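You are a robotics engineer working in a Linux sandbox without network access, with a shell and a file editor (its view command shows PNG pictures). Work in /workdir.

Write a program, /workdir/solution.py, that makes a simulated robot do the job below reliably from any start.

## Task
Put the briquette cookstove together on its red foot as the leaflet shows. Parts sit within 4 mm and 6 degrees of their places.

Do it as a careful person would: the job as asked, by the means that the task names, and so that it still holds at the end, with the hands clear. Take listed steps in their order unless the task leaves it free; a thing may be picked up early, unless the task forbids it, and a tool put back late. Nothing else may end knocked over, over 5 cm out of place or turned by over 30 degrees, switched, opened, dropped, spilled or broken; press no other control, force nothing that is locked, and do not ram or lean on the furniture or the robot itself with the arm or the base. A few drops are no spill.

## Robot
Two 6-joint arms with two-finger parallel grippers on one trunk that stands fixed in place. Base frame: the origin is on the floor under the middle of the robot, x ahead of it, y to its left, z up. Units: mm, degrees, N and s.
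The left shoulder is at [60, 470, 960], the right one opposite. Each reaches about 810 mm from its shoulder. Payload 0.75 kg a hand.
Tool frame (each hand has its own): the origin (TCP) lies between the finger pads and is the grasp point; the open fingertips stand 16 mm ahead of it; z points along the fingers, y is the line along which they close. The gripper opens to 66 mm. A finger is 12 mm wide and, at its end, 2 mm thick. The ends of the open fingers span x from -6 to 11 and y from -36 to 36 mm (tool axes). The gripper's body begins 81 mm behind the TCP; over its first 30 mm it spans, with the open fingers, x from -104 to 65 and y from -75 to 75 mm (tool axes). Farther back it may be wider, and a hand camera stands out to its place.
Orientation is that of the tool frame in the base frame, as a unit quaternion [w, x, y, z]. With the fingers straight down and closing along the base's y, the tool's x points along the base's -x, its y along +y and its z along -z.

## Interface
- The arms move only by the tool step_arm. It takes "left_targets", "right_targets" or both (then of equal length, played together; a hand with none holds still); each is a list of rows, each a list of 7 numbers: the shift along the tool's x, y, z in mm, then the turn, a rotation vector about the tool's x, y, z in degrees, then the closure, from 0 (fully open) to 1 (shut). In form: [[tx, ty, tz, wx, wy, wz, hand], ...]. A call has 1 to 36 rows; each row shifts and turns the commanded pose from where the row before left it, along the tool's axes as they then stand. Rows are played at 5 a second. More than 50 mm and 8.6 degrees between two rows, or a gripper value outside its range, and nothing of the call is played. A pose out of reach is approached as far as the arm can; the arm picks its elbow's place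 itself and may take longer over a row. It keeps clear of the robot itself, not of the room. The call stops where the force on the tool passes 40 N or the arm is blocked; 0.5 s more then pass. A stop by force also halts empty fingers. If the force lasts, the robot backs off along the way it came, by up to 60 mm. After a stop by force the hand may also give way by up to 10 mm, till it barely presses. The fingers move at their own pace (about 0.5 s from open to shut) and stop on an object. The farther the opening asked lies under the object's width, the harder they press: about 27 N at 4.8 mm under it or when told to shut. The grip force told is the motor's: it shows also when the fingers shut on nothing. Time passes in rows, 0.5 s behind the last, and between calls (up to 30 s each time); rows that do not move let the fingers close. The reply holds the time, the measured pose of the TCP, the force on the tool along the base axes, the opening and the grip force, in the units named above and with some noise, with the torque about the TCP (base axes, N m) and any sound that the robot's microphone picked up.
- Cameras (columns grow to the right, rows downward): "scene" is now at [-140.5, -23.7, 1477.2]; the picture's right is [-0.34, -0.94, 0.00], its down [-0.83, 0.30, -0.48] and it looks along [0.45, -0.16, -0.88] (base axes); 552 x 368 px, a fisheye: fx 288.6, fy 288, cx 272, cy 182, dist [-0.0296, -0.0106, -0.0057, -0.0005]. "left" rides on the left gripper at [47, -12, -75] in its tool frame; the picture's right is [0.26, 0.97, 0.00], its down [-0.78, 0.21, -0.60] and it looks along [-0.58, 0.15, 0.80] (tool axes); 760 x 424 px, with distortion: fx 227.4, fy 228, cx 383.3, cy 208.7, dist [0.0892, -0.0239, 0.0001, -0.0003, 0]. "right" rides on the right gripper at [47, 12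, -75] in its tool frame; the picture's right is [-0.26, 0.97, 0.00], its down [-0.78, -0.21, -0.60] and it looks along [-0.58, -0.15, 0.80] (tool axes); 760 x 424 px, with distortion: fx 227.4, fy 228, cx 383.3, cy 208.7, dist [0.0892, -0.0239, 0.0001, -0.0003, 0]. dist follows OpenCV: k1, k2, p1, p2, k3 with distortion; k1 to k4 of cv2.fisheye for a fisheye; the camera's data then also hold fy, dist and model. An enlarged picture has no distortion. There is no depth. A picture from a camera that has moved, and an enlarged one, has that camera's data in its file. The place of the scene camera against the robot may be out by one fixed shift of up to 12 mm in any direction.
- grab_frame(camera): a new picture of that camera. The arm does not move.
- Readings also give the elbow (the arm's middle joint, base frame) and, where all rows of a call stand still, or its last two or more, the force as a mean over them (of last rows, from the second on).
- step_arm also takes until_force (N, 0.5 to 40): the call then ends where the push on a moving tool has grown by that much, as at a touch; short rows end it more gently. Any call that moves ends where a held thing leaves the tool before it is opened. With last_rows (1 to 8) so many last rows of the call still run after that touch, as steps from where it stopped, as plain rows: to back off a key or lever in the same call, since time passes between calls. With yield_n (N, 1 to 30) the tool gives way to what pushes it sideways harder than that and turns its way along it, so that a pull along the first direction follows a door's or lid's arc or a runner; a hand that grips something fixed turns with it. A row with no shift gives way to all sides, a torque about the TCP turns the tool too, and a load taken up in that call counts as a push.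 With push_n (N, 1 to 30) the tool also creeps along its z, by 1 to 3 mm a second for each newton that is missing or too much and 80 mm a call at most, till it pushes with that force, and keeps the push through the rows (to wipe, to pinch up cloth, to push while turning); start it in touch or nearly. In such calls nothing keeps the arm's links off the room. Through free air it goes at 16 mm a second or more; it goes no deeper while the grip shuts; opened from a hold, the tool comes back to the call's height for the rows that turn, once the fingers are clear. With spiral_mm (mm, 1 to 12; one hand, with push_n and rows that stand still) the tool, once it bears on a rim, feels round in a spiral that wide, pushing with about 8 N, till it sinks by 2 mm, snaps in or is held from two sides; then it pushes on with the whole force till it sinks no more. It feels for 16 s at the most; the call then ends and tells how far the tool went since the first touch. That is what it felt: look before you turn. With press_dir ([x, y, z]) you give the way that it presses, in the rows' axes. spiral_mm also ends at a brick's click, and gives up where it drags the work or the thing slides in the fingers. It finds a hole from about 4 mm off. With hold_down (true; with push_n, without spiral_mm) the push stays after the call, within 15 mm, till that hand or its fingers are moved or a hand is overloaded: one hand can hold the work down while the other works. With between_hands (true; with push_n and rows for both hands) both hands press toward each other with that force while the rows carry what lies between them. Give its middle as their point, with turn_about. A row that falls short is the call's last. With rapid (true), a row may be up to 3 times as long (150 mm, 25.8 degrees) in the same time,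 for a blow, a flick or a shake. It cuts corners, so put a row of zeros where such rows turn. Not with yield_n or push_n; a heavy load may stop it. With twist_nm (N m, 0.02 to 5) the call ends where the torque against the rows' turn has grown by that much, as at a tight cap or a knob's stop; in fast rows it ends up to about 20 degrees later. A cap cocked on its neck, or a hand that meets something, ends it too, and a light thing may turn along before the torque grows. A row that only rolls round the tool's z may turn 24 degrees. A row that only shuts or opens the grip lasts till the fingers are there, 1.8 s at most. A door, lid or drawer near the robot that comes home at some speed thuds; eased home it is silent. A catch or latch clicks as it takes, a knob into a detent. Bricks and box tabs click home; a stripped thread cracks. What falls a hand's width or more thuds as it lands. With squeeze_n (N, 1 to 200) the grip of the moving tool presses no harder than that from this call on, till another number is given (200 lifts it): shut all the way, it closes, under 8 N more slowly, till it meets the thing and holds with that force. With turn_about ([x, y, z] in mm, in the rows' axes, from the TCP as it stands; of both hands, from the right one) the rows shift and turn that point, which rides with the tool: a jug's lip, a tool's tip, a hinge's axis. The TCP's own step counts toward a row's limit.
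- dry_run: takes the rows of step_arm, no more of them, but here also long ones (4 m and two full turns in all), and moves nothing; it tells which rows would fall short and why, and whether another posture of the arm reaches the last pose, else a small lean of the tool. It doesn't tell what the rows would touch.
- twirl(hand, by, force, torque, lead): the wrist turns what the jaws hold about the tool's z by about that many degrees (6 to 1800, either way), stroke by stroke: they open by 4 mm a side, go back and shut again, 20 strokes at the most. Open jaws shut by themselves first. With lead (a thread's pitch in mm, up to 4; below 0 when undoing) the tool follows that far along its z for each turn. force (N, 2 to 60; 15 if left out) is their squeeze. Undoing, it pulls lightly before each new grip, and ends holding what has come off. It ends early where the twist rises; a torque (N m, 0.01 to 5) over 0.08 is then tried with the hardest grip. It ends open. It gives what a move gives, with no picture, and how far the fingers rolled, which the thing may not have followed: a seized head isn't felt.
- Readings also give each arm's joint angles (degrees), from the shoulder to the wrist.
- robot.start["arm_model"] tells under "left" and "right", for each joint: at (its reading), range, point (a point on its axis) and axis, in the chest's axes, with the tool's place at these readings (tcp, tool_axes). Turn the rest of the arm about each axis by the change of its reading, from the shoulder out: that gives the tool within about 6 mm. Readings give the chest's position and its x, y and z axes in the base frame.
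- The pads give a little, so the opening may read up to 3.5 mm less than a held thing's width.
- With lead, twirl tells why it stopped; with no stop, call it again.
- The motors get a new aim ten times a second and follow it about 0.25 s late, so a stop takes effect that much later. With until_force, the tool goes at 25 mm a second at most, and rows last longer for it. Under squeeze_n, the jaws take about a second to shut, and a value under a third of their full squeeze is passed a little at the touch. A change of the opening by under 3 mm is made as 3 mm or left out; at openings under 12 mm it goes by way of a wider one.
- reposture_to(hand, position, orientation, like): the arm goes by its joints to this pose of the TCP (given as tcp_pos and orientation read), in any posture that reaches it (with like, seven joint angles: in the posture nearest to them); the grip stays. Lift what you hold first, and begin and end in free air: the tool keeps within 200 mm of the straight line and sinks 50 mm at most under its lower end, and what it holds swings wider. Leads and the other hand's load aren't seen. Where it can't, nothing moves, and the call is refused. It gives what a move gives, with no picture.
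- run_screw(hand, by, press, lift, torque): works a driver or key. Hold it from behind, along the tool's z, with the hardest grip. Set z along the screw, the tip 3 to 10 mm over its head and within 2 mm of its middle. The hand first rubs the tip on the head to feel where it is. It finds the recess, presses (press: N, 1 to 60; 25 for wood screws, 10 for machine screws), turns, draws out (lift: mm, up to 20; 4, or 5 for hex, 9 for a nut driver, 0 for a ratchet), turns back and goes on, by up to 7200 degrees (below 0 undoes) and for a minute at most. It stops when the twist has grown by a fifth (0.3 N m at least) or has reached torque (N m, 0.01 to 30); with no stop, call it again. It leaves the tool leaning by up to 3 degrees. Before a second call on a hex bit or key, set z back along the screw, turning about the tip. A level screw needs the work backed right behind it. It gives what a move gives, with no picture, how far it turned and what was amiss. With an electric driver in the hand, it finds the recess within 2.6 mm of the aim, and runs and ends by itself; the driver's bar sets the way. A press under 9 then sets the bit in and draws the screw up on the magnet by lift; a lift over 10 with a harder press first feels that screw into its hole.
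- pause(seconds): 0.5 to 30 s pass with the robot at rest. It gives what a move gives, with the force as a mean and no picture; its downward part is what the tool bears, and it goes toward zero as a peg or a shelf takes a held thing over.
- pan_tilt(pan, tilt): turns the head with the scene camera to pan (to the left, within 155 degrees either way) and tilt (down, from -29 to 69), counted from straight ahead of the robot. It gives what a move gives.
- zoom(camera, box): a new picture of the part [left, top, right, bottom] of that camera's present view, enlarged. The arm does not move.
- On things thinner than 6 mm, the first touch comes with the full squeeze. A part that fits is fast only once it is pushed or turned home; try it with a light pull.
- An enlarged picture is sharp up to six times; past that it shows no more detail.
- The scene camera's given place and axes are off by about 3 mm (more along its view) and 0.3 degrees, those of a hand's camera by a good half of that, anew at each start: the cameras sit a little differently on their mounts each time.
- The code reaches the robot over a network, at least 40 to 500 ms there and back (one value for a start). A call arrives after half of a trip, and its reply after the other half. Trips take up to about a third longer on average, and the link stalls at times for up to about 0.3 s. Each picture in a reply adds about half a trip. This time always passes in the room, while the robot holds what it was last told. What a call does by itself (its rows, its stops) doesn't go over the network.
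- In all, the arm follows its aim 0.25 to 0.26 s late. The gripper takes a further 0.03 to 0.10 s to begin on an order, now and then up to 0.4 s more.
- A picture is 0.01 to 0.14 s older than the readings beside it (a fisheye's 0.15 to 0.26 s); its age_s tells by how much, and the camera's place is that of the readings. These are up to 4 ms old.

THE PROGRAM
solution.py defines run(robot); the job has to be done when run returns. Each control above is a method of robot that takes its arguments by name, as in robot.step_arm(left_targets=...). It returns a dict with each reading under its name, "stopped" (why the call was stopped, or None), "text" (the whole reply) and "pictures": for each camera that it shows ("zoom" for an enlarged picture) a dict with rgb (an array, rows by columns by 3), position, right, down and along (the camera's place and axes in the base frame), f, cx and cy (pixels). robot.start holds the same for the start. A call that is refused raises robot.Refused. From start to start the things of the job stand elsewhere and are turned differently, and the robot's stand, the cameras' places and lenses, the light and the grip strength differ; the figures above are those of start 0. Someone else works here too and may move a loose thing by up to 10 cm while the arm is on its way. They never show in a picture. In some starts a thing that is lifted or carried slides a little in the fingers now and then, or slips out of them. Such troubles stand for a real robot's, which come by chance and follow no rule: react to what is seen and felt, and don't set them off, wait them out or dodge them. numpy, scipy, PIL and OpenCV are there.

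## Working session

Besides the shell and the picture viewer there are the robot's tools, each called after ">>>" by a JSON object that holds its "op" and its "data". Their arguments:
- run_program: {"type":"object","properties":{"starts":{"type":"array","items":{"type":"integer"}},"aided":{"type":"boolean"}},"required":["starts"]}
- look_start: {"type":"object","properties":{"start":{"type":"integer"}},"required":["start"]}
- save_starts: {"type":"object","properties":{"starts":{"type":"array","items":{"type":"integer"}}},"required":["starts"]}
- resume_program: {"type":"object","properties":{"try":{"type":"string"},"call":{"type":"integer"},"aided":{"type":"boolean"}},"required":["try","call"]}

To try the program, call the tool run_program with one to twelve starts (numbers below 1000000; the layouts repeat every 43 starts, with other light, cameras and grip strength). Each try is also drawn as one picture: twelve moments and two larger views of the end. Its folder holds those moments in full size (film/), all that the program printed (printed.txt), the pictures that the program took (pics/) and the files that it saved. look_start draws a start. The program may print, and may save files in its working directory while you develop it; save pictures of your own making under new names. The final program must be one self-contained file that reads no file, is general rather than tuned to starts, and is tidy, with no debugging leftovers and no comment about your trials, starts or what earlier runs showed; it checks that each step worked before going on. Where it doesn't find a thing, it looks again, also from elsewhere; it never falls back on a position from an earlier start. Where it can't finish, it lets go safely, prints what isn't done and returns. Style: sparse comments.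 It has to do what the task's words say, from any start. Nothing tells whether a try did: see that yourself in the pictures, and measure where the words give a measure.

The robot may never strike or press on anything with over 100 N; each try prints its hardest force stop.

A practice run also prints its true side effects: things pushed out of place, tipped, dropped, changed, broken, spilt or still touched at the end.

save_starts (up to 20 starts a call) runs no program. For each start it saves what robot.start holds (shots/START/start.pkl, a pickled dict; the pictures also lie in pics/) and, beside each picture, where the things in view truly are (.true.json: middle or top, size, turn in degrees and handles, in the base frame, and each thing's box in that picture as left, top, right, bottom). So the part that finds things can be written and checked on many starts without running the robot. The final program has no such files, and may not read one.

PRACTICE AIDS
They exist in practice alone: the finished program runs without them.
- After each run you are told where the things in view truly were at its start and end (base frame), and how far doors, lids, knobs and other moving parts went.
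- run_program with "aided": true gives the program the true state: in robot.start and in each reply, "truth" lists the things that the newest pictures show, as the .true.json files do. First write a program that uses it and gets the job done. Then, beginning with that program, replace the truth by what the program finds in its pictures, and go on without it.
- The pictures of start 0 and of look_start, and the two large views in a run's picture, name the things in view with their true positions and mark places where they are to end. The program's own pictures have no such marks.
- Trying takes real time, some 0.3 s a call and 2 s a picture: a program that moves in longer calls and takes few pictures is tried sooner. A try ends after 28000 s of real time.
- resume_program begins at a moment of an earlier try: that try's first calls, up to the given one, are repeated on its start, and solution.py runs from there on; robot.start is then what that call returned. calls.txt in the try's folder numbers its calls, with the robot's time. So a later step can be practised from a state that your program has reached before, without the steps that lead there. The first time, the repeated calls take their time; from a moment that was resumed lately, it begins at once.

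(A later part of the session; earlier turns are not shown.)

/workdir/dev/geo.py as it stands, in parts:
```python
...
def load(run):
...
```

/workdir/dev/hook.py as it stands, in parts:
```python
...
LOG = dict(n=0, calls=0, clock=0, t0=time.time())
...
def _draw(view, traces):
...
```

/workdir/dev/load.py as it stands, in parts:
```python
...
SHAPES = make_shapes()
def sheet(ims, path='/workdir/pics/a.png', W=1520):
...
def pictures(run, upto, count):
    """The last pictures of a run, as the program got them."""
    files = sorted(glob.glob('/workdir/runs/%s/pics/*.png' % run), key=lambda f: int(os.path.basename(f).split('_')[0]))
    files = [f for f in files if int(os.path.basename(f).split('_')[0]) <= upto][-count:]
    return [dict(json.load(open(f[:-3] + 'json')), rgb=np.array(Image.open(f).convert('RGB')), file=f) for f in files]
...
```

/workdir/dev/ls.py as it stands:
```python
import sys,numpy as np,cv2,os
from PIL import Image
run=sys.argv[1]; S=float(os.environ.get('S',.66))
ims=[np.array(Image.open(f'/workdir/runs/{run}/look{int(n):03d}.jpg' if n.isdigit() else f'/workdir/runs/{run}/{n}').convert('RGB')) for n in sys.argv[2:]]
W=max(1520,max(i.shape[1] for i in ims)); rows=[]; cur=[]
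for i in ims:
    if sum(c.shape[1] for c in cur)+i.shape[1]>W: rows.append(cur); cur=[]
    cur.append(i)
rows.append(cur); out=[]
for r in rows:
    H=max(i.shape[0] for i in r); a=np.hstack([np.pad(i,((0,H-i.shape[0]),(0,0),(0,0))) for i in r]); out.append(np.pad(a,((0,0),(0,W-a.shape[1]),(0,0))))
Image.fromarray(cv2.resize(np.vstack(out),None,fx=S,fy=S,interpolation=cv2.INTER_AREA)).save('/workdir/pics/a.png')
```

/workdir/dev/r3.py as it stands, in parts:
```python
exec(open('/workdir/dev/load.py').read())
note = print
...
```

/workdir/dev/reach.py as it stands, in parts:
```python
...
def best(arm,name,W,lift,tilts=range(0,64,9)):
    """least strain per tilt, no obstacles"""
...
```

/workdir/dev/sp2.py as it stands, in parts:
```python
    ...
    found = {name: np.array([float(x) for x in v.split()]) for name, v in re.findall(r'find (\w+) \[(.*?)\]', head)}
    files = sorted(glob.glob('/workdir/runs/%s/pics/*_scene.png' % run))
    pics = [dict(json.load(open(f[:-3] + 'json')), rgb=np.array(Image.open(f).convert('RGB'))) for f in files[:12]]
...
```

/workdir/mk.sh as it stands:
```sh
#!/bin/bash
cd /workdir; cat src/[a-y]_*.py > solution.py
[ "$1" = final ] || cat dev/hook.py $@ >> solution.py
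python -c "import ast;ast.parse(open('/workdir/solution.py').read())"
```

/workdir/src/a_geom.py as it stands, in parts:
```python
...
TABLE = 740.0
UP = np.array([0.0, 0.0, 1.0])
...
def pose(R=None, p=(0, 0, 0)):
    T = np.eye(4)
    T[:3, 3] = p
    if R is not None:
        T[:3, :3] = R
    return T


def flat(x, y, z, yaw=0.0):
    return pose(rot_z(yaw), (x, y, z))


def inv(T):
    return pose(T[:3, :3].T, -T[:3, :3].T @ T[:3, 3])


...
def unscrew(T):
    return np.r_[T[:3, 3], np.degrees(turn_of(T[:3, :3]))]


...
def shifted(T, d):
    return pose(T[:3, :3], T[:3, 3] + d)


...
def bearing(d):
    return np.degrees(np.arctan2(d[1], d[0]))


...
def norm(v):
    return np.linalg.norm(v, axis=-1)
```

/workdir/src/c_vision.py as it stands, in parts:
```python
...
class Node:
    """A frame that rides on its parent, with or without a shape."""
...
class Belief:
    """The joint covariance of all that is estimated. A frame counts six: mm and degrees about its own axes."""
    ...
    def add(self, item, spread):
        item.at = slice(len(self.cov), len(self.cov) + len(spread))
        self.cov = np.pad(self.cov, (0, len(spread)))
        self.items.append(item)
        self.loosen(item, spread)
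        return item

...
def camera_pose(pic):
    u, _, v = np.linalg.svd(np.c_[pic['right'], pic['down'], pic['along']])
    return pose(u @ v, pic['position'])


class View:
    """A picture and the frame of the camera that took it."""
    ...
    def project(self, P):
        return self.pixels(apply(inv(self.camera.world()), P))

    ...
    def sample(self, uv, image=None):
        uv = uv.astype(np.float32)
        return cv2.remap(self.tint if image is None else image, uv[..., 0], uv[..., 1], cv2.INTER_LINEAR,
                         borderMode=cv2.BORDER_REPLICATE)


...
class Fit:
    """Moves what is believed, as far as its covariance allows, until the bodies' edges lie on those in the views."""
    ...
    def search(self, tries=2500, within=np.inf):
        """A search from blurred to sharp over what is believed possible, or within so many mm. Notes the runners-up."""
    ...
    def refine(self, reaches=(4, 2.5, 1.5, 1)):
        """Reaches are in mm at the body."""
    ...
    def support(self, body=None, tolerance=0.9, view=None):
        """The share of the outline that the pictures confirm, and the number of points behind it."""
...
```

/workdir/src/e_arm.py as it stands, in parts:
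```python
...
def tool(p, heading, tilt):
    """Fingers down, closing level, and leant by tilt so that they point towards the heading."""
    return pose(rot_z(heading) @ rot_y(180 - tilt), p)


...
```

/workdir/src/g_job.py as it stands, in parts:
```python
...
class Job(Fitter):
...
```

>>> {"op": "resume_program", "data": {"try": "024_start51", "call": 2}}

```text
start 51: the program crashed; ended at 10 s after 0 calls; force stops 0; side effects: none; picture: runs/026_start51/film.png
truly, at the start (base frame, mm): stove foot middle [414.0, -121.0, 756.0], turned -5.0 degrees; ash cup middle [562.0, 9.0, 751.0], turned -134.0 degrees; pillar middle [365.0, 216.0, 778.0], turned -118.0 degrees; pillar middle [343.0, 173.0, 778.0], turned -118.0 degrees; pillar middle [321.0, 130.0, 778.0], turned -118.0 degrees; grate middle [499.0, 180.0, 749.0], turned -5.0 degrees; clay liner middle [525.0, 380.0, 776.0], turned 46.0 degrees; stove jacket middle [587.0, -176.0, 790.0], turned -39.0 degrees; top ring middle [506.0, -390.0, 755.0], turned 29.0 degrees; pot rest middle [368.0, -275.0, 770.0], turned -105.0 degrees; pot rest middle [355.0, -321.0, 770.0], turned -105.0 degrees; pot rest middle [343.0, -368.0, 770.0], turned -105.0 degrees; slotted holder middle [355.0, -321.0, 751.0], turned -105.0 degrees; pillar block middle [343.0, 173.0, 753.0], turned -118.0 degrees
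truly, at the end (base frame, mm): stove foot middle [414.0, -121.0, 756.0], turned -5.0 degrees; ash cup middle [562.0, 9.0, 751.0], turned -134.0 degrees; pillar middle [365.0, 216.0, 778.0], turned -118.0 degrees; pillar middle [343.0, 173.0, 778.0], turned -118.0 degrees; pillar middle [321.0, 130.0, 778.0], turned -118.0 degrees; grate middle [499.0, 180.0, 749.0], turned -5.0 degrees; clay liner middle [525.0, 380.0, 776.0], turned 46.0 degrees; stove jacket middle [587.0, -176.0, 790.0], turned -39.0 degrees; top ring middle [506.0, -390.0, 755.0], turned 29.0 degrees; pot rest middle [368.0, -275.0, 770.0], turned -105.0 degrees; pot rest middle [355.0, -321.0, 770.0], turned -105.0 degrees; pot rest middle [343.0, -368.0, 770.0], turned -105.0 degrees; slotted holder middle [355.0, -321.0, 751.0], turned -105.0 degrees
EXC KeyError: 'left'
Traceback (most recent call last):
  File "solution.py", line 1989, in run
    for a in job.arms: note(a.name, a.error, unscrew(inv(a.mount) @ a.camera.T), a.lag)
             ^^^^^^^^
AttributeError: 'Job' object has no attribute 'arms'
```

```bash
cd /workdir && export OMP_NUM_THREADS=1 OPENBLAS_NUM_THREADS=1 && cat > dev/t4.py <<'EOF'
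import re
def _run(robot):
    job = Job.__new__(Job); LOG['job'] = job; job.arms = job.parts = []
    s = robot.start; w, x, y, z = s['right_orientation']
    start = pose(Rotation.from_quat([x, y, z, w]).as_matrix(), s['right_tcp_pos'])
    def probe(p, d, heading=0, n=30):
        rows = []; C = start
        for T in (tool((p[0], p[1], 1000), heading, 0), tool(p, heading, 0)):
            rows.append(unscrew(inv(C) @ T)); C = T
        for k in range(n):
            T = shifted(C, d); rows.append(unscrew(inv(C) @ T)); C = T
        r = robot.dry_run(right_targets=[[*map(float, x), 1.0] for x in rows])
        m = re.search(r'\(row (\d+): (.*?); short by (\S+)', r['text'])
        print(p, d, round(heading), (np.add(p, np.multiply(d, int(m[1]) - 2 - float(m[3]) / norm(np.array(d, float)))), m[2]) if m else r['text'])
    for y in (0, -150, -300, -450, -600):
        for x in (100, 160, 190, 220, 250):
            probe((x, y, 950), (0, 0, -8), bearing((x - 60, y + 470)) * .7)
    for y in (0, -150, -300, -450, -600):
        for z in (810, 780, 750):
            probe((400, y, z), (-8, 0, 0), 0)
EOF
./mk.sh dev/t4.py; cat > dev/lf.py <<'EOF'
exec(open('/workdir/dev/load.py').read())
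import re
ims = []; seen = set()
for run in sorted(os.path.basename(r) for r in glob.glob('/workdir/runs/02[234]_start*')):
    n = int(run.split('start')[1]) % 43
    if n in seen: continue
    seen.add(n)
    files = sorted(glob.glob('/workdir/runs/%s/pics/*_scene.png' % run))
    pics = [dict(json.load(open(f[:-3] + 'json')), rgb=np.array(Image.open(f).convert('RGB'))) for f in files[:12]]
    pic = [p for p in pics if abs(p['along'][1]) < .03][1]
    view = View(pic, Node('scene', camera_pose(pic)))
    xy = np.stack(np.meshgrid(np.arange(1000, 160, -4), np.arange(760, -760, -4), indexing='ij'), -1)
    uv = view.project(np.dstack([xy, np.full(xy.shape[:2], TABLE)]))
    im = view.sample(uv, pic['rgb']).copy()
    for x in (200, 700, 800): im[(1000 - x) // 4, ::3] = (255, 0, 0)
    for y in (-400, -200, 0, 200, 400): im[::3, (760 - y) // 4] = (0, 0, 255)
    cv2.putText(im, str(n), (4, 14), 0, .5, (255, 255, 0)); ims.append(im)
sheet(ims)
EOF
python dev/lf.py
```

```text
(no output)
```

>>> {"op": "resume_program", "data": {"try": "024_start51", "call": 2}}

```text
start 51: the program ran to its end; ended at 14 s after 40 calls; force stops 0; side effects: none; picture: runs/027_start51/film.png
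truly, at the start (base frame, mm): stove foot middle [414.0, -121.0, 756.0], turned -5.0 degrees; ash cup middle [562.0, 9.0, 751.0], turned -134.0 degrees; pillar middle [365.0, 216.0, 778.0], turned -118.0 degrees; pillar middle [343.0, 173.0, 778.0], turned -118.0 degrees; pillar middle [321.0, 130.0, 778.0], turned -118.0 degrees; grate middle [499.0, 180.0, 749.0], turned -5.0 degrees; clay liner middle [525.0, 380.0, 776.0], turned 46.0 degrees; stove jacket middle [587.0, -176.0, 790.0], turned -39.0 degrees; top ring middle [506.0, -390.0, 755.0], turned 29.0 degrees; pot rest middle [368.0, -275.0, 770.0], turned -105.0 degrees; pot rest middle [355.0, -321.0, 770.0], turned -105.0 degrees; pot rest middle [343.0, -368.0, 770.0], turned -105.0 degrees; slotted holder middle [355.0, -321.0, 751.0], turned -105.0 degrees; pillar block middle [343.0, 173.0, 753.0], turned -118.0 degrees
truly, at the end (base frame, mm): stove foot middle [414.0, -121.0, 756.0], turned -5.0 degrees; ash cup middle [562.0, 9.0, 751.0], turned -134.0 degrees; pillar middle [365.0, 216.0, 778.0], turned -118.0 degrees; pillar middle [343.0, 173.0, 778.0], turned -118.0 degrees; pillar middle [321.0, 130.0, 778.0], turned -118.0 degrees; grate middle [499.0, 180.0, 749.0], turned -5.0 degrees; clay liner middle [525.0, 380.0, 776.0], turned 46.0 degrees; stove jacket middle [587.0, -176.0, 790.0], turned -39.0 degrees; top ring middle [506.0, -390.0, 755.0], turned 29.0 degrees; pot rest middle [368.0, -275.0, 770.0], turned -105.0 degrees; pot rest middle [355.0, -321.0, 770.0], turned -105.0 degrees; pot rest middle [343.0, -368.0, 770.0], turned -105.0 degrees; slotted holder middle [355.0, -321.0, 751.0], turned -105.0 degrees
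-300, 950) (0, 0, -8) 33 (array([ 220., -300.,  808.]), "the arm would meet the robot's body")
(250, -300, 950) (0, 0, -8) 29 every row is in reach
(100, -450, 950) (0, 0, -8) 19 (array([ 100., -450.,  992.]), "the arm would meet the robot's body")
(160, -450, 950) (0, 0, -8) 8 (array([ 160., -450.,  917.]), "the arm would meet the robot's body")
(190, -450, 950) (0, 0, -8) 6 (array([ 190., -450.,  849.]), "the arm would meet the robot's body")
(220, -450, 950) (0, 0, -8) 5 (array([ 220., -450.,  815.]), "the arm would meet the robot's body")
(250, -450, 950) (0, 0, -8) 4 every row is in reach
(100, -600, 950) (0, 0, -8) -51 (array([ 100., -600.,  861.]), "the arm would meet the robot's body")
(160, -600, 950) (0, 0, -8) -37 (array([ 160., -600.,  850.]), "the arm would meet the robot's body")
(190, -600, 950) (0, 0, -8) -31 (array([ 190., -600.,  764.]), "the arm would meet the robot's body")
(220, -600, 950) (0, 0, -8) -27 (array([ 220., -600.,  763.]), "the arm would meet the robot's body")
(250, -600, 950) (0, 0, -8) -24 every row is in reach
(400, 0, 810) (-8, 0, 0) 0 (array([436.,   0., 810.]), 'the arm is stretched')
(400, 0, 780) (-8, 0, 0) 0 (array([436.,   0., 780.]), 'the arm is stretched')
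(400, 0, 750) (-8, 0, 0) 0 (array([436.,   0., 750.]), 'the arm is stretched')
(400, -150, 810) (-8, 0, 0) 0 (array([ 193., -150.,  810.]), "the arm would meet the robot's body")
(400, -150, 780) (-8, 0, 0) 0 (array([ 204., -150.,  780.]), "the arm would meet the robot's body")
(400, -150, 750) (-8, 0, 0) 0 (array([ 241., -150.,  750.]), "the arm would meet the robot's body")
(400, -300, 810) (-8, 0, 0) 0 (array([ 193., -300.,  810.]), "the arm would meet the robot's body")
(400, -300, 780) (-8, 0, 0) 0 (array([ 204., -300.,  780.]), "the arm would meet the robot's body")
(400, -300, 750) (-8, 0, 0) 0 (array([ 242., -300.,  750.]), "the arm would meet the robot's body")
(400, -450, 810) (-8, 0, 0) 0 (array([ 223., -450.,  810.]), "the arm would meet the robot's body")
(400, -450, 780) (-8, 0, 0) 0 (array([ 233., -450.,  780.]), "the arm would meet the robot's body")
(400, -450, 750) (-8, 0, 0) 0 (array([ 242., -450.,  750.]), "the arm would meet the robot's body")
(400, -600, 810) (-8, 0, 0) 0 (array([ 193., -600.,  810.]), "the arm would meet the robot's body")
(400, -600, 780) (-8, 0, 0) 0 (array([ 205., -600.,  780.]), "the arm would meet the robot's body")
(400, -600, 750) (-8, 0, 0) 0 (array([ 241., -600.,  750.]), "the arm would meet the robot's body")
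```

```bash
cd /workdir && head -20 runs/027_start51/printed.txt | cut -c1-130
```

```text
(100, 0, 950) (0, 0, -8) 60 (array([100.,   0., 856.]), "the arm would meet the robot's body")
(160, 0, 950) (0, 0, -8) 55 (array([160.,   0., 855.]), "the arm would meet the robot's body")
(190, 0, 950) (0, 0, -8) 52 (array([190.,   0., 854.]), "the arm would meet the robot's body")
(220, 0, 950) (0, 0, -8) 50 (array([220.,   0., 827.]), "the arm would meet the robot's body")
(250, 0, 950) (0, 0, -8) 48 every row is in reach
(100, -150, 950) (0, 0, -8) 58 (array([ 100., -150.,  855.]), "the arm would meet the robot's body")
(160, -150, 950) (0, 0, -8) 51 (array([ 160., -150.,  854.]), "the arm would meet the robot's body")
(190, -150, 950) (0, 0, -8) 48 (array([ 190., -150.,  854.]), "the arm would meet the robot's body")
(220, -150, 950) (0, 0, -8) 44 (array([ 220., -150.,  820.]), "the arm would meet the robot's body")
(250, -150, 950) (0, 0, -8) 42 every row is in reach
(100, -300, 950) (0, 0, -8) 54 (array([ 100., -300.,  854.]), "the arm would meet the robot's body")
(160, -300, 950) (0, 0, -8) 42 (array([ 160., -300.,  853.]), "the arm would meet the robot's body")
(190, -300, 950) (0, 0, -8) 37 (array([ 190., -300.,  852.]), "the arm would meet the robot's body")
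(220, -300, 950) (0, 0, -8) 33 (array([ 220., -300.,  808.]), "the arm would meet the robot's body")
(250, -300, 950) (0, 0, -8) 29 every row is in reach
(100, -450, 950) (0, 0, -8) 19 (array([ 100., -450.,  992.]), "the arm would meet the robot's body")
(160, -450, 950) (0, 0, -8) 8 (array([ 160., -450.,  917.]), "the arm would meet the robot's body")
(190, -450, 950) (0, 0, -8) 6 (array([ 190., -450.,  849.]), "the arm would meet the robot's body")
(220, -450, 950) (0, 0, -8) 5 (array([ 220., -450.,  815.]), "the arm would meet the robot's body")
(250, -450, 950) (0, 0, -8) 4 every row is in reach
```

View /workdir/pics/a.png

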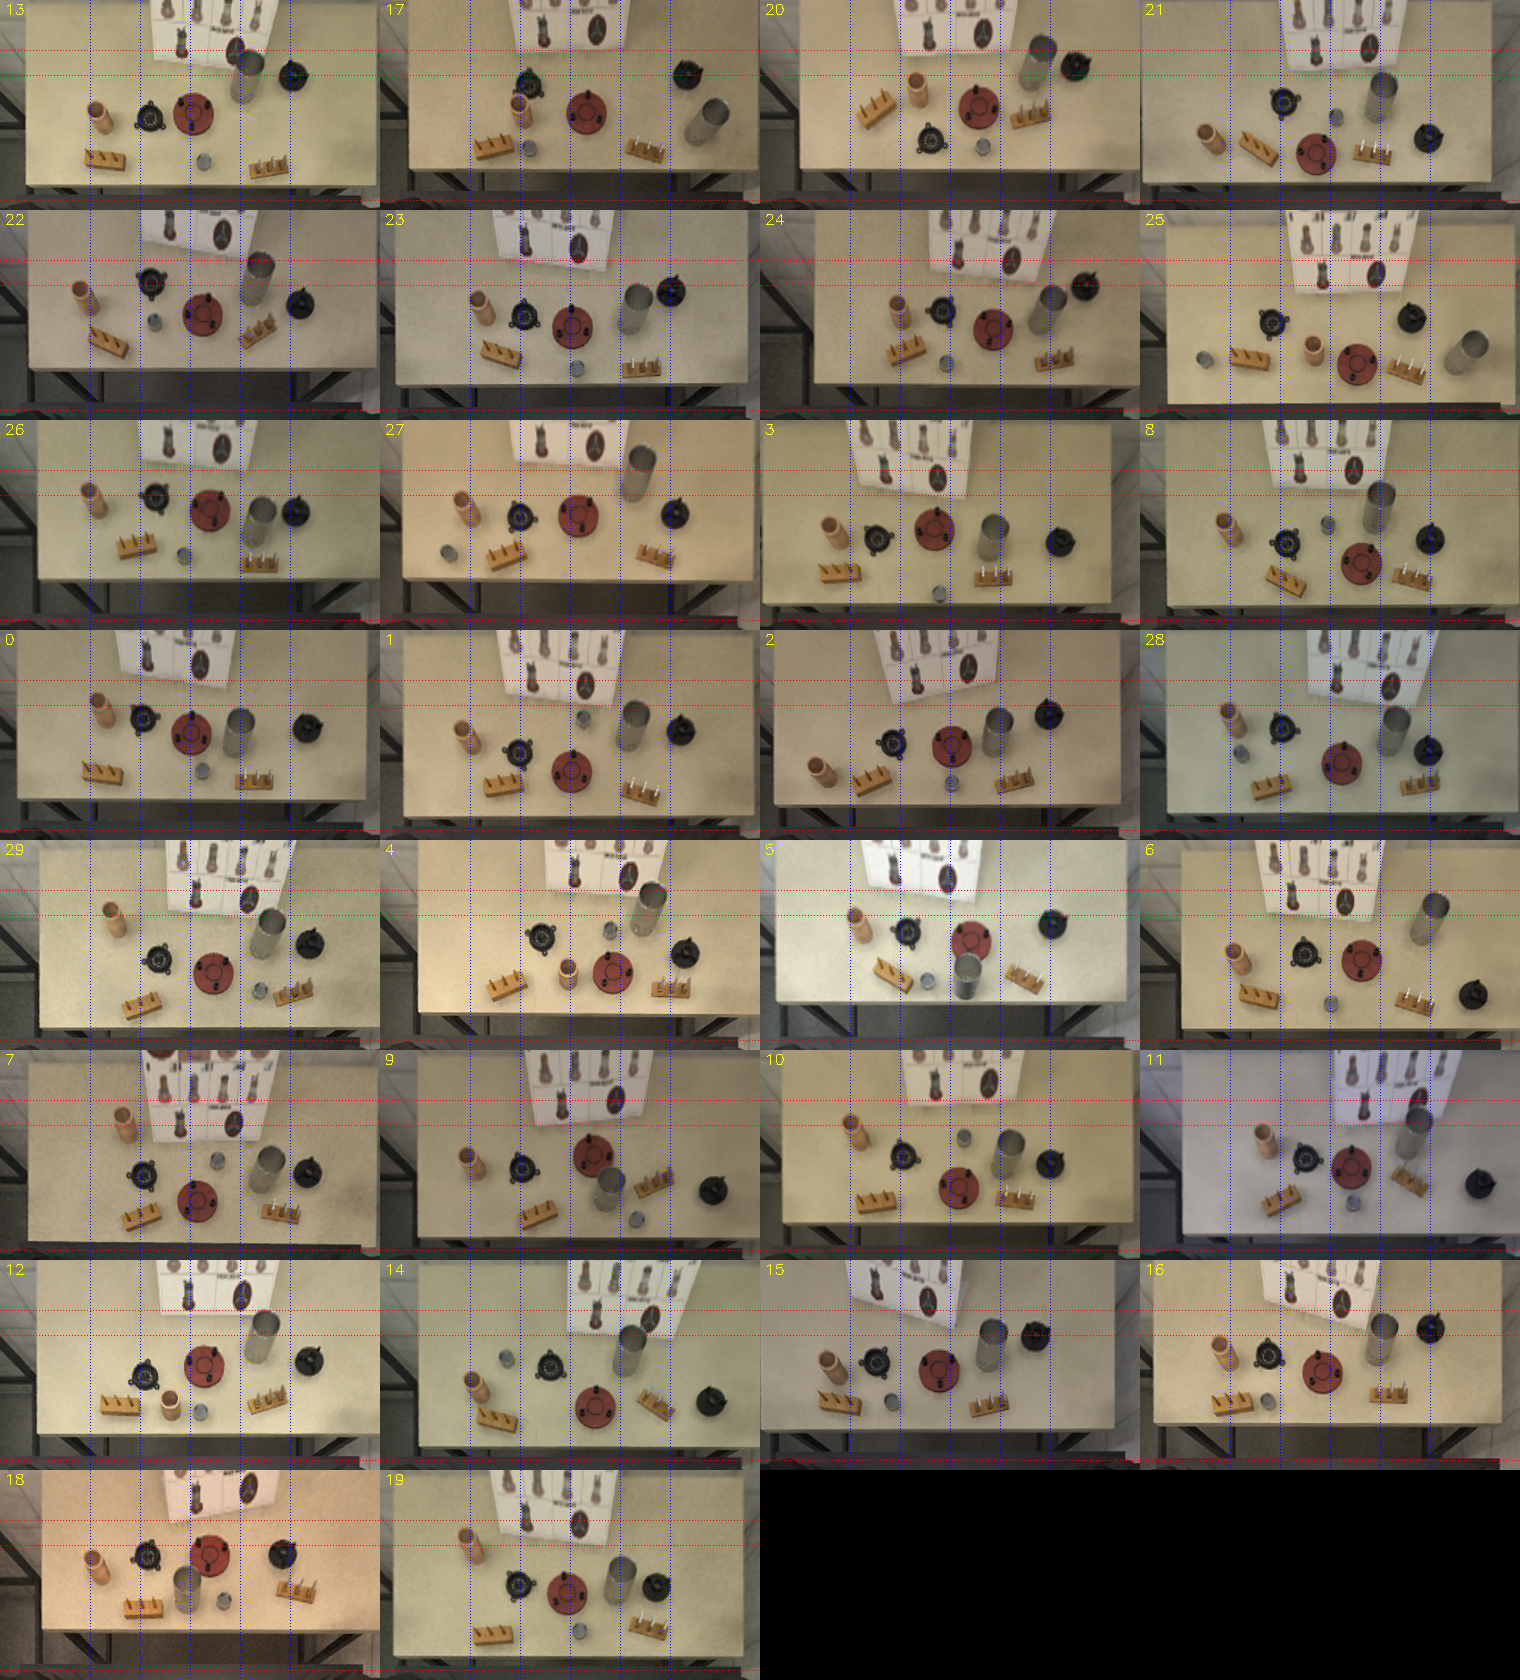

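```bash
cd /workdir && cat > dev/slips.py <<'EOF'
import glob,re,sys
for f in sorted(glob.glob('/workdir/runs/0*_start*/log.txt')):
    r=int(f.split('/')[3][:3])
    if r<int(sys.argv[1]): continue
    L=[l.rstrip() for l in open(f) if not re.search(r'look\d|   down',l)]
    for i,l in enumerate(L):
        if 'TROUBLE' in l and re.search('left the tool|slid|slipped',l):
            j=max(k for k in range(i) if re.search(r' plan | tow ',L[k]))
            phase=[x.split()[2] for x in L[j+1:i] if 'STOPPED' not in x]
            nxt=[x[:90] for x in L[i+1:i+4] if 'find' in x]
            print(f.split('/')[3], L[j][9:62],'|',l[:8], re.search(r'row \d+|slid|slipped',l)[0], phase[-3:], nxt[:1])
EOF
python dev/slips.py 16; python - <<'EOF'
import glob,re,numpy as np
from collections import defaultdict
S=defaultdict(list)
for f in sorted(glob.glob('/workdir/runs/02[234]_start*/log.txt')):
    log=open(f).read(); head=log[:log.index('look001')]; best={}
    for n,s,c in re.findall(r'find (\w+) \[.*?\] (\S+) (\S+)',head): best[n]=max(best.get(n,(0,)),(float(s),float(c),f.split('/')[3]))
    for n,v in best.items(): S[n].append(v)
for n,v in S.items(): print(n,sorted(v)[:5], min(x[1] for x in v))
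EOF
```

```text
019_start17 plan right rest 1.59 width 42 low 28 tilt 9.0 | 911 1324 row 5 ['at'] []
022_start13 plan left grate 0.29 width 8.3 low 7.5 tilt 0.0 | 313  373 row 2 ['align', 'align', 'align'] []
023_start17 plan left pillar 0.52 width 12 low 30 tilt 18.0 | 201  338 row 1 ['align', 'align', 'align'] []
023_start29 plan left pillar 0.96 width 12 low 30 tilt 27.0 | 118  152 row 7 ['at'] []
023_start5 plan right jacket 2.41 width 3 low 77 tilt 18.0 | 465  657 slid ['at', 'held'] []
024_start1 plan left grate 0.31 width 8.3 low 7.5 tilt 9.0 | 221  332 row 2 ['at'] ['232  349 find grate [506.7 207.3 740.    0.   -0.   80.1] 1.0 141.0']
024_start1 plan right rest 3.1 width 42 low 28 tilt 27.0 | 466  731 row 5 ['at'] ['477  749 find rest [ 374.6 -251.   743.     6.7  124.1  124.1] 0.66 188.0']
024_start1 plan right rest 1.95 width 42 low 28 tilt 27.0 | 733 1064 row 5 ['at'] []
024_start1 plan right rest 1.91 width 42 low 28 tilt 27.0 | 907 1295 row 7 ['at'] []
024_start51 plan right jacket 1.65 width 3 low 77 tilt 0.0 | 393  628 row 4 ['align', 'TROUBLE', 'held'] ['403  641 find jacket [ 485.1 -768.5  740.     0.     0.     0. ] 0.0 185.0']
024_start52 plan right jacket 0.0 width 3 low 77 tilt 0.0 |  31   63 row 5 ['gauge', 'at', 'held'] [' 41   75 find jacket [345.4 -64.1 740.    0.   -0.    0. ] 0.8 284.0']
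024_start52 plan right cup 1.99 width 58 low 8 tilt 0.0 | 158  239 row 18 ['at', 'held'] ['168  250 find cup [ 384.7 -163.4  740.     0.     0.     0. ] 0.9 324.0']
024_start59 plan right ring 2.2 width 44 low 18 tilt 45.0 | 436  642 row 32 ['held', 'TROUBLE', 'held'] ['446  650 find ring [579.3 755.8 740.   -0.    0.  136.3] 0.0 110.1']
foot [(0.85, 286.0, '023_start5'), (0.87, 293.0, '024_start52'), (0.93, 278.0, '024_start61'), (0.94, 280.0, '022_start26'), (0.94, 290.0, '022_start24')] 278.0
grate [(0.85, 134.0, '023_start17'), (0.86, 128.0, '022_start17'), (0.99, 131.0, '022_start26'), (0.99, 140.0, '022_start13'), (0.99, 140.0, '024_start53')] 128.0
ring [(0.61, 168.0, '022_start20'), (0.62, 176.0, '022_start24'), (0.67, 158.0, '022_start13'), (0.69, 167.0, '023_start7'), (0.7, 162.0, '022_start26')] 144.2
block [(0.98, 113.0, '022_start25'), (0.98, 121.0, '022_start20'), (0.98, 124.0, '022_start24'), (0.99, 112.0, '024_start59'), (0.99, 114.0, '024_start58')] 111.0
holder [(0.9, 120.0, '024_start1'), (0.92, 122.0, '023_start21'), (0.96, 120.0, '023_start1'), (0.97, 119.0, '022_start17'), (0.97, 120.0, '022_start25')] 90.0
liner [(0.94, 172.0, '022_start25'), (0.95, 169.0, '023_start4'), (0.98, 164.0, '022_start17'), (0.98, 164.0, '023_start17'), (0.99, 163.0, '022_start13')] 163.0
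jacket [(0.85, 286.0, '024_start52'), (0.87, 285.0, '023_start5'), (0.87, 286.0, '024_start54'), (0.88, 286.0, '022_start3'), (0.88, 286.0, '024_start46')] 285.0
cup [(0.8, 324.0, '022_start26'), (0.84, 276.0, '022_start25'), (0.86, 323.0, '024_start54'), (0.86, 323.0, '024_start55'), (0.87, 315.0, '024_start53')] 276.0
```

```bash
cd /workdir && export OMP_NUM_THREADS=1 OPENBLAS_NUM_THREADS=1 && cat > dev/rg2.py <<'EOF'
exec(open('/workdir/dev/load.py').read())
import re
note = lambda *a: None
ims = []
for run, name in (('022_start20', 'ring'), ('022_start24', 'ring'), ('024_start59', 'ring'), ('022_start26', 'cup'), ('024_start52', 'jacket'), ('023_start7', 'ring')):
    log = open('/workdir/runs/%s/log.txt' % run).read()
    m = re.search(r'(\d+) +\d+ find %s \[(.*?)\]' % name, log); v = np.array([float(x) for x in m[2].split()])
    pic = pictures(run, 999, 999); pic = [p for p in pic if p['rgb'].shape[0] == p['rgb'].shape[1]][:14]
    b = Belief(); best = None
    for p in pic:
        view = View(p, Node('scene', camera_pose(p))); d = norm(view.project(v[:3] + UP * 15) - view.size / 2) / view.size[0] + 100 / p['f']
        if best is None or d < best[0]: best = d, view
    view = best[1]; part = b.add(Node(name, flat(*v[:3], v[5]), None, SHAPES[name]), (4, 4, 0, 0, 0, 3))
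    f = Fit(b, [view], [part], [part]).search().refine(); print(run, f.support(), view.size, view.f)
    ims.append(_draw(view, f.traces))
sheet(ims)
EOF
python dev/rg2.py
```

```text
022_start20 (np.float64(0.631578947368421), np.float64(171.0)) [552 552] 1728.8
022_start24 (np.float64(0.4367816091954023), np.float64(174.0)) [552 552] 1671.6
024_start59 (np.float64(0.543859649122807), np.float64(171.0)) [552 552] 1858.5
022_start26 (np.float64(0.8297213622291022), np.float64(323.0)) [552 552] 2059.2
024_start52 (np.float64(0.8321678321678322), np.float64(286.0)) [552 552] 2059.2
023_start7 (np.float64(0.6706586826347305), np.float64(167.0)) [552 552] 1708.5
```

View /workdir/pics/a.png

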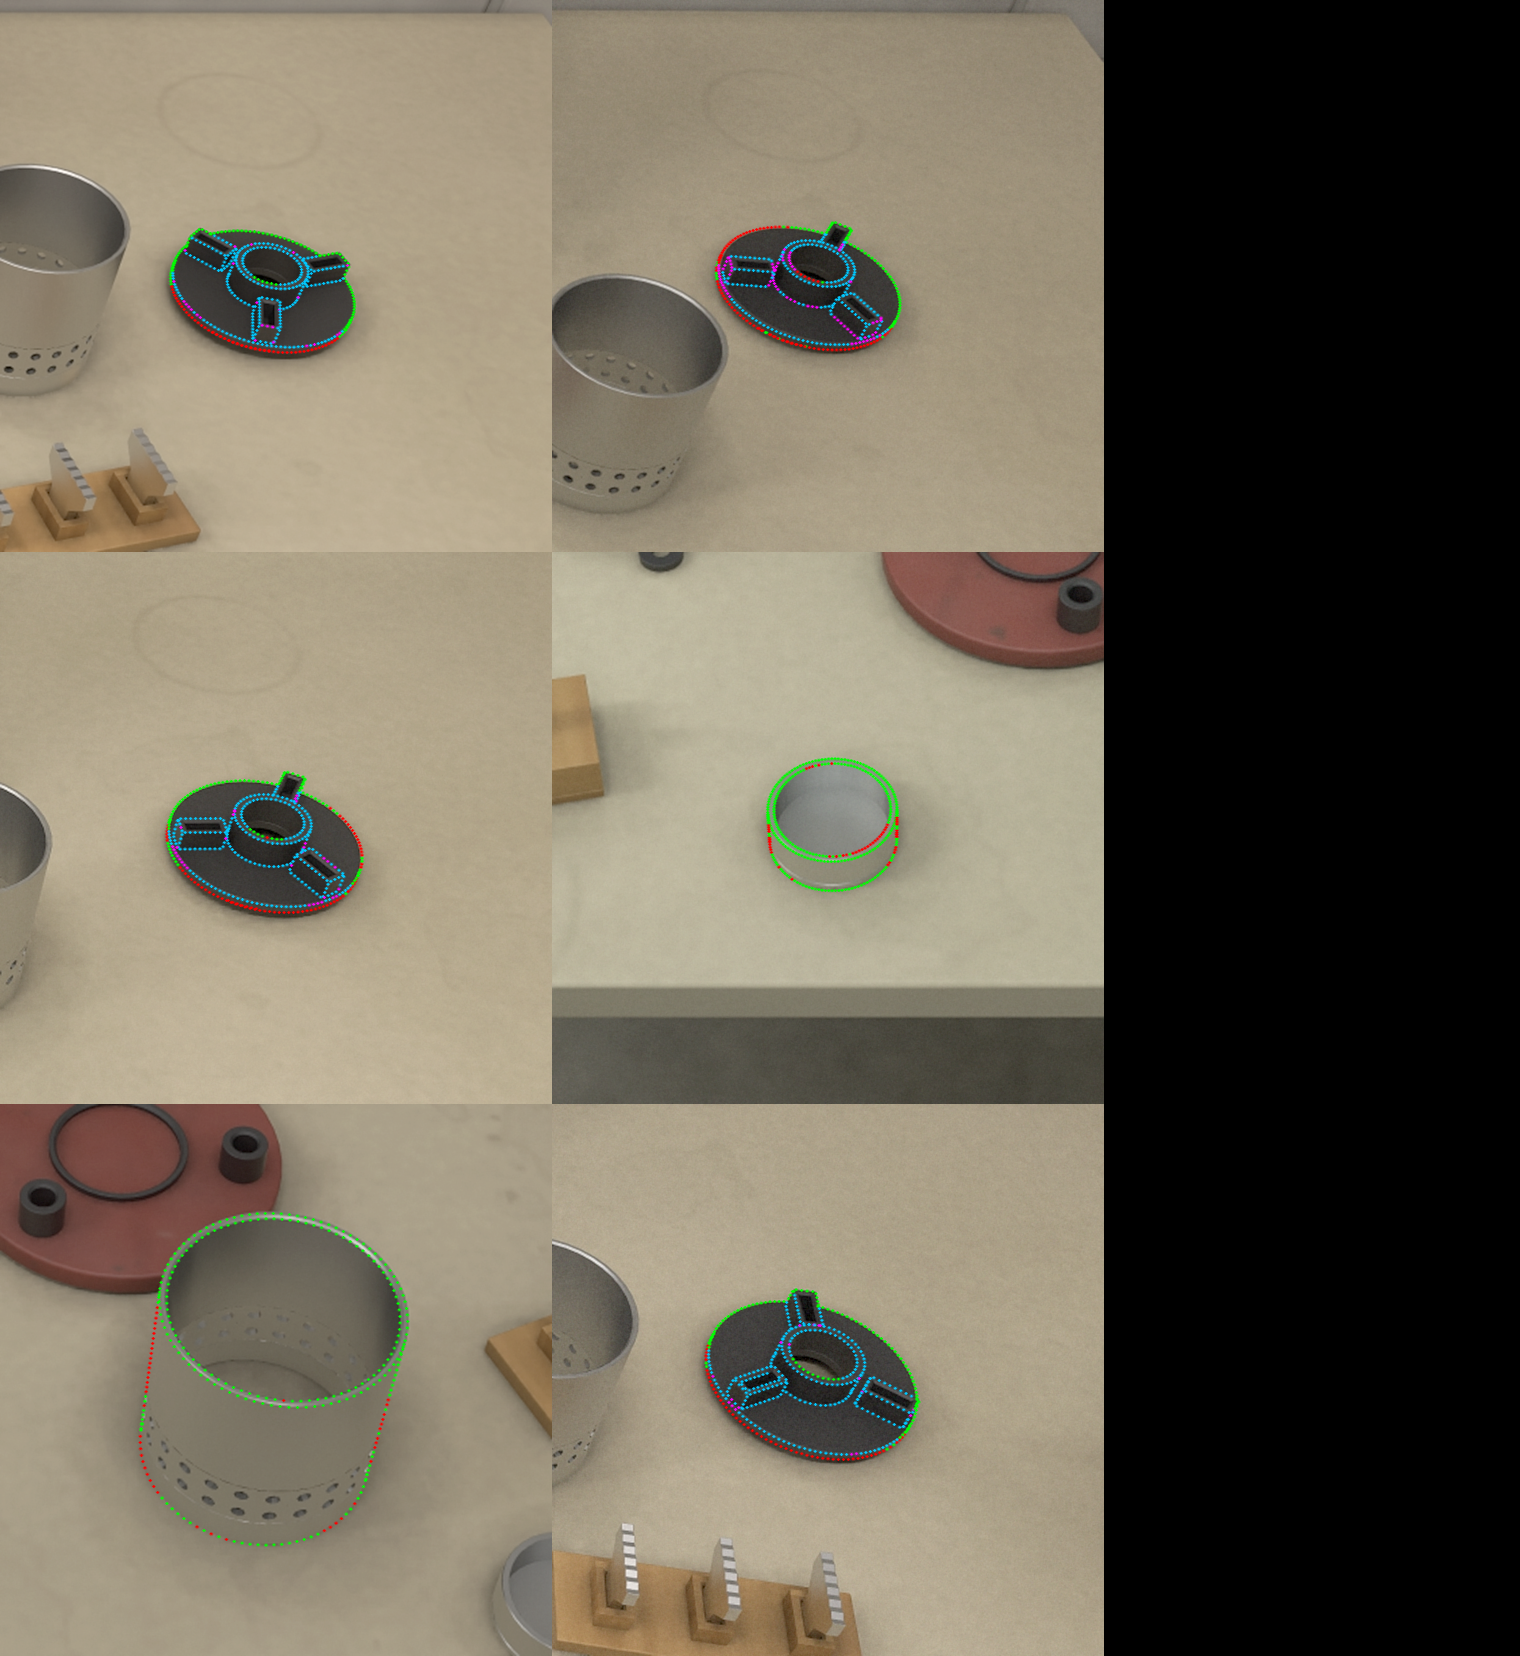

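```bash
cd /workdir && grep -n "ring" runs/024_start58/log.txt | cut -c1-200 | tail -32
```

```text
253:492  650    look106 ring [7.4] |l 1.00/110 d0.3,0.5 all 0.94 m0.97 firm 0.97
255:496  657    look107 ring+jacket [1.4, 3.7] |l 0.99/110 d0.1,0.2|r 0.85/121 d0.9,0.3|l 0.89/28 d0.9,0.2|r 0.97/215 d1.1,0.2 all 0.96 m0.96 firm 0.94 0.84
257:501  662    look108 ring+jacket [1.3, 2.1] |l 0.99/110 d0.0,0.1|r 0.86/124 d0.5,0.0|l 0.00/0 d0.4,0.1|r 0.88/141 d0.3,0.0 all 0.94 m0.91 firm 0.92 0.63
259:506  666    look109 ring+jacket [1.3, 2.0] |l 0.95/110 d0.0,0.1|r 0.82/131 d0.6,0.1|l 0.00/0 d0.6,0.1|r 0.78/106 d0.2,0.1 all 0.91 m0.82 firm 0.81 0.54
262:506  666    look112 ring+jacket [20.4, 22.1] |l 0.95/110 d0.3,0.5|r 0.83/131 d0.7,0.5|l 0.00/0 d0.7,0.1|r 0.92/106 d0.1,0.1 all 0.94 m0.91 firm 0.81 0.84
268:516  684    look113 ring+jacket [7.2, 7.5] |l 0.92/110 d0.1,0.0|r 1.00/121 d0.6,0.0|l 0.00/0 d0.4,0.1|r 1.00/29 d0.3,0.1 all 0.97 m0.97 firm 0.87 1.00
270:521  690    look114 ring [5.8, 5.3] |l 0.89/115 d1.0,0.2|r 1.00/158 d0.8,0.2 all 0.96 m0.96 firm 0.84
271:521  690    look115 ring [7.7, 7.5] |l 0.89/115 d1.2,0.3|r 1.00/158 d0.7,0.4 all 0.96 m0.96 firm 0.84
272:521  690    look116 ring [5.8, 5.3] |l 0.89/115 d1.0,0.2|r 1.00/158 d0.8,0.2 all 0.96 m0.96 firm 0.84
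273:521  690    look117 ring [7.7, 7.5] |l 0.89/115 d0.7,0.1|r 1.00/158 d0.2,0.0 all 0.96 m0.95 firm 0.84
274:521  690 released ring [-0.6 -0.4 -0.3  0.2 -0.1 -0.1] 0.96
281:542  740    look121 rest+ring [1.6, 3.6] |r 0.94/127 d1.1,1.3|l 0.88/152 d2.5,1.2|r 1.00/59 d1.0,0.2|l 1.00/110 d1.2,0.3 all 0.89 m0.90 firm 0.78 0.97
283:546  744    look122 rest+ring [1.2, 1.7] |r 0.95/125 d0.3,0.2|l 0.86/153 d0.3,0.2|r 1.00/55 d0.4,0.1|l 1.00/111 d0.3,0.1 all 0.89 m0.90 firm 0.75 0.97
285:550  747    look123 rest+ring [1.2, 1.6] |r 0.94/125 d0.1,0.1|l 0.84/152 d0.3,0.1|r 1.00/55 d0.3,0.1|l 1.00/99 d0.1,0.0 all 0.87 m0.88 firm 0.79 0.96
293:559  756    look124 rest+ring [5.4, 5.6] |r 0.98/81 d0.2,0.3|l 0.82/104 d0.5,0.3|r 1.00/50 d1.3,0.4|l 0.98/84 d1.3,0.5 all 0.87 m0.88 firm 0.73 0.94
304:583  797    look130 rest+ring [1.4, 3.4] |r 0.53/166 d1.7,0.9|l 0.79/168 d4.5,0.6|r 0.81/72 d2.4,0.4|l 0.95/64 d1.3,0.3 all 0.82 m0.67 firm 0.43 0.63
305:583  797    look131 ring [8.0] |r 0.92/74 d0.7,0.1 all 0.94 m0.93 firm 0.64
306:583  797    look132 ring [8.9] |l 0.97/64 d0.7,0.2 all 0.97 m0.97 firm 0.94
307:583  797    look133 rest+ring [16.3, 16.3] |r 0.99/167 d5.0,2.1|l 0.89/171 d5.0,2.0|r 0.93/73 d0.1,0.1|l 0.98/63 d0.1,0.1 all 0.95 m0.95 firm 0.79 0.73
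309:587  805    look134 rest+ring [1.2, 1.8] |r 0.92/167 d0.1,0.2|l 0.89/171 d0.2,0.2|r 0.89/55 d0.1,0.0|l 1.00/60 d0.2,0.1 all 0.93 m0.92 firm 0.73 0.75
311:591  809    look135 rest+ring [1.2, 1.6] |r 0.89/167 d0.1,0.1|l 0.92/171 d0.2,0.1|r 0.85/46 d0.2,0.1|l 1.00/52 d0.1,0.0 all 0.92 m0.91 firm 0.83 0.68
319:600  818    look136 rest+ring [5.9, 6.1] |r 0.91/120 d0.2,0.2|l 0.98/122 d0.2,0.3|r 0.79/29 d0.9,0.5|l 0.96/56 d1.0,0.4 all 0.95 m0.93 firm 0.87 0.67
330:624  859    look142 rest+ring [1.7, 3.1] |r 0.99/106 d1.1,0.3|l 0.90/154 d1.6,0.3|r 0.93/108 d1.0,0.1|l 0.97/63 d0.8,0.1 all 0.95 m0.94 firm 0.84 0.88
332:628  862    look143 rest+ring [1.1, 1.5] |r 0.96/107 d0.1,0.1|l 0.97/153 d0.5,0.1|r 0.94/106 d0.3,0.0|l 0.96/57 d0.1,0.0 all 0.96 m0.95 firm 0.92 0.90
334:635  869    look144 rest+ring [1.1, 1.7] |r 0.96/107 d0.1,0.1|l 0.97/152 d0.4,0.1|r 1.00/99 d0.2,0.0|l 0.98/41 d0.2,0.0 all 0.97 m0.97 firm 0.92 0.94
340:641  875    look145 rest+ring [5.5, 5.6] |r 1.00/65 d0.6,0.9|l 0.97/103 d0.8,0.9|r 1.00/90 d0.4,0.0|l 0.98/49 d0.3,0.1 all 0.98 m0.98 firm 0.94 0.97
345:652  900    look148 ring [6.1, 6.2] |l 0.97/124 d2.4,0.3|r 0.98/115 d1.9,0.1 all 0.96 m0.97 firm 0.96
346:652  900    look149 ring [7.9, 7.9] |l 0.97/124 d1.1,0.2|r 0.98/115 d0.5,0.1 all 0.96 m0.97 firm 0.96
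347:652  900    look150 ring [6.1, 6.2] |l 0.97/124 d2.4,0.3|r 0.98/115 d1.9,0.1 all 0.96 m0.97 firm 0.96
348:652  900    look151 ring [7.9, 7.9] |l 0.97/124 d1.5,0.2|r 0.98/115 d1.0,0.0 all 0.96 m0.97 firm 0.96
349:652  900 released ring [ 0.4 -0.9 -0.1  0.   0.1 -0.4] 0.97
363:660  918 ring [427.4  25.9 904.1  -0.1   0.   81.2]
```

```bash
cd /workdir && sed -n 222,254p runs/024_start58/log.txt | cut -c1-200; S=1 python dev/ls.py 024_start58 107 108 109
```

```text
426  551 align [-0.   0.5  0.4] 0.18
431  559    look091 jacket [6.0, 5.4] |r 0.99/108 d0.9,1.1|l 0.98/243 d1.1,1.0 all 0.93 m0.96 firm 0.95
431  559    look092 jacket [8.2, 7.9] |r 0.99/106 d0.8,0.6|l 0.97/244 d0.6,0.5 all 0.93 m0.96 firm 0.93
431  559 released jacket [-0.   0.9  0.4  0.  -0.   1. ] 0.96
434  559 plan right ring 0.69 width 44 low 18 tilt 27.0
436  567    look093 ring [6.1] |r 1.00/109 d3.0,0.2 all 1.00 m1.00 firm 0.96
439  570    look094 ring [1.4] |r 1.00/114 d0.4,0.0 all 1.00 m1.00 firm 0.92
442  574 at grip [-0.7  0.3  0. ]
446  579    look095 ring [7.5] |r 1.00/104 d1.5,0.4 all 1.00 m1.00 firm 0.92
446  579 held [ 0.7 -1.2  0.4 -0.3 -0.3 -0. ] 43.8
451  594    look096 ring+jacket [1.4, 3.7] |r 1.00/104 d0.1,0.0|l 0.97/133 d0.6,0.2|r 0.00/0 d0.9,0.1|l 0.92/214 d1.1,0.2 all 0.96 m0.94 firm 0.92 0.77
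451  594 align [ 4.2 -3.7 48.4] 1.41
457  600    look097 ring+jacket [1.4, 2.3] |r 0.97/104 d0.0,0.0|l 0.92/142 d0.6,0.1|r 0.00/0 d0.4,0.2|l 0.86/131 d0.4,0.2 all 0.92 m0.89 firm 0.89 0.64
457  600 align [ 0.8  1.  17.3] 0.15
461  603    look098 ring+jacket [1.4, 1.9] |r 0.97/104 d0.0,0.0|l 0.81/144 d0.3,0.0|r 0.00/0 d0.2,0.0|l 0.85/113 d0.1,0.0 all 0.87 m0.86 firm 0.75 0.65
461  603 align [ 0.1 -0.3 11.5] 0.5
462  606    down [-1.2  0.9  7.7] [-0.5  1.7  1.6]
463  607    down [-1.  -0.2  2.4] [ 2.2  3.7 -0.1]
464  608    down [ 0.3  1.1 -0.2] [1.8 7.1 8.8]
466  608    look099 ring+jacket [7.2, 7.4] |r 0.95/103 d0.0,0.1|l 1.00/132 d0.3,0.1|r 0.00/0 d0.7,0.1|l 1.00/27 d1.0,0.2 all 0.98 m0.98 firm 0.90 1.00
466  608 align [ 0.3  1.  -0.2] 0.2
471  614    look100 ring [6.2, 5.7] |r 0.81/108 d1.3,11.9|l 0.97/154 d0.9,11.9 all 0.93 m0.93 firm 0.70
471  614    look101 ring [8.1, 7.8] |r 0.89/107 d1.4,13.4|l 0.99/152 d1.2,13.4 all 0.96 m0.96 firm 0.77
471  614    look102 ring [6.2, 5.7] |r 0.89/107 d1.3,5.5|l 0.99/153 d1.0,5.5 all 0.96 m0.96 firm 0.77
471  614    look103 ring [8.1, 7.8] |r 0.89/107 d1.1,5.5|l 0.99/153 d0.9,5.5 all 0.96 m0.96 firm 0.77
471  614 released ring [ 0.5  0.1 -0.1  0.   0.3 10.7] 0.96
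471  614 TROUBLE the ring does not sit right
480  629 plan left ring 0.29 width 44 low 18 tilt 18.0
482  637    look104 ring [2.4] |l 0.91/135 d2.1,0.2 all 0.95 m0.93 firm 0.68
485  641    look105 ring [1.3] |l 0.88/120 d0.2,0.1 all 0.90 m0.89 firm 0.67
488  645 at grip [ 0.9  0.3 -0.7]
492  650    look106 ring [7.4] |l 1.00/110 d0.3,0.5 all 0.94 m0.97 firm 0.97
492  650 held [ 0.1  0.1 -0.3 -0.1 -0.1 -0.5] 43.8
```

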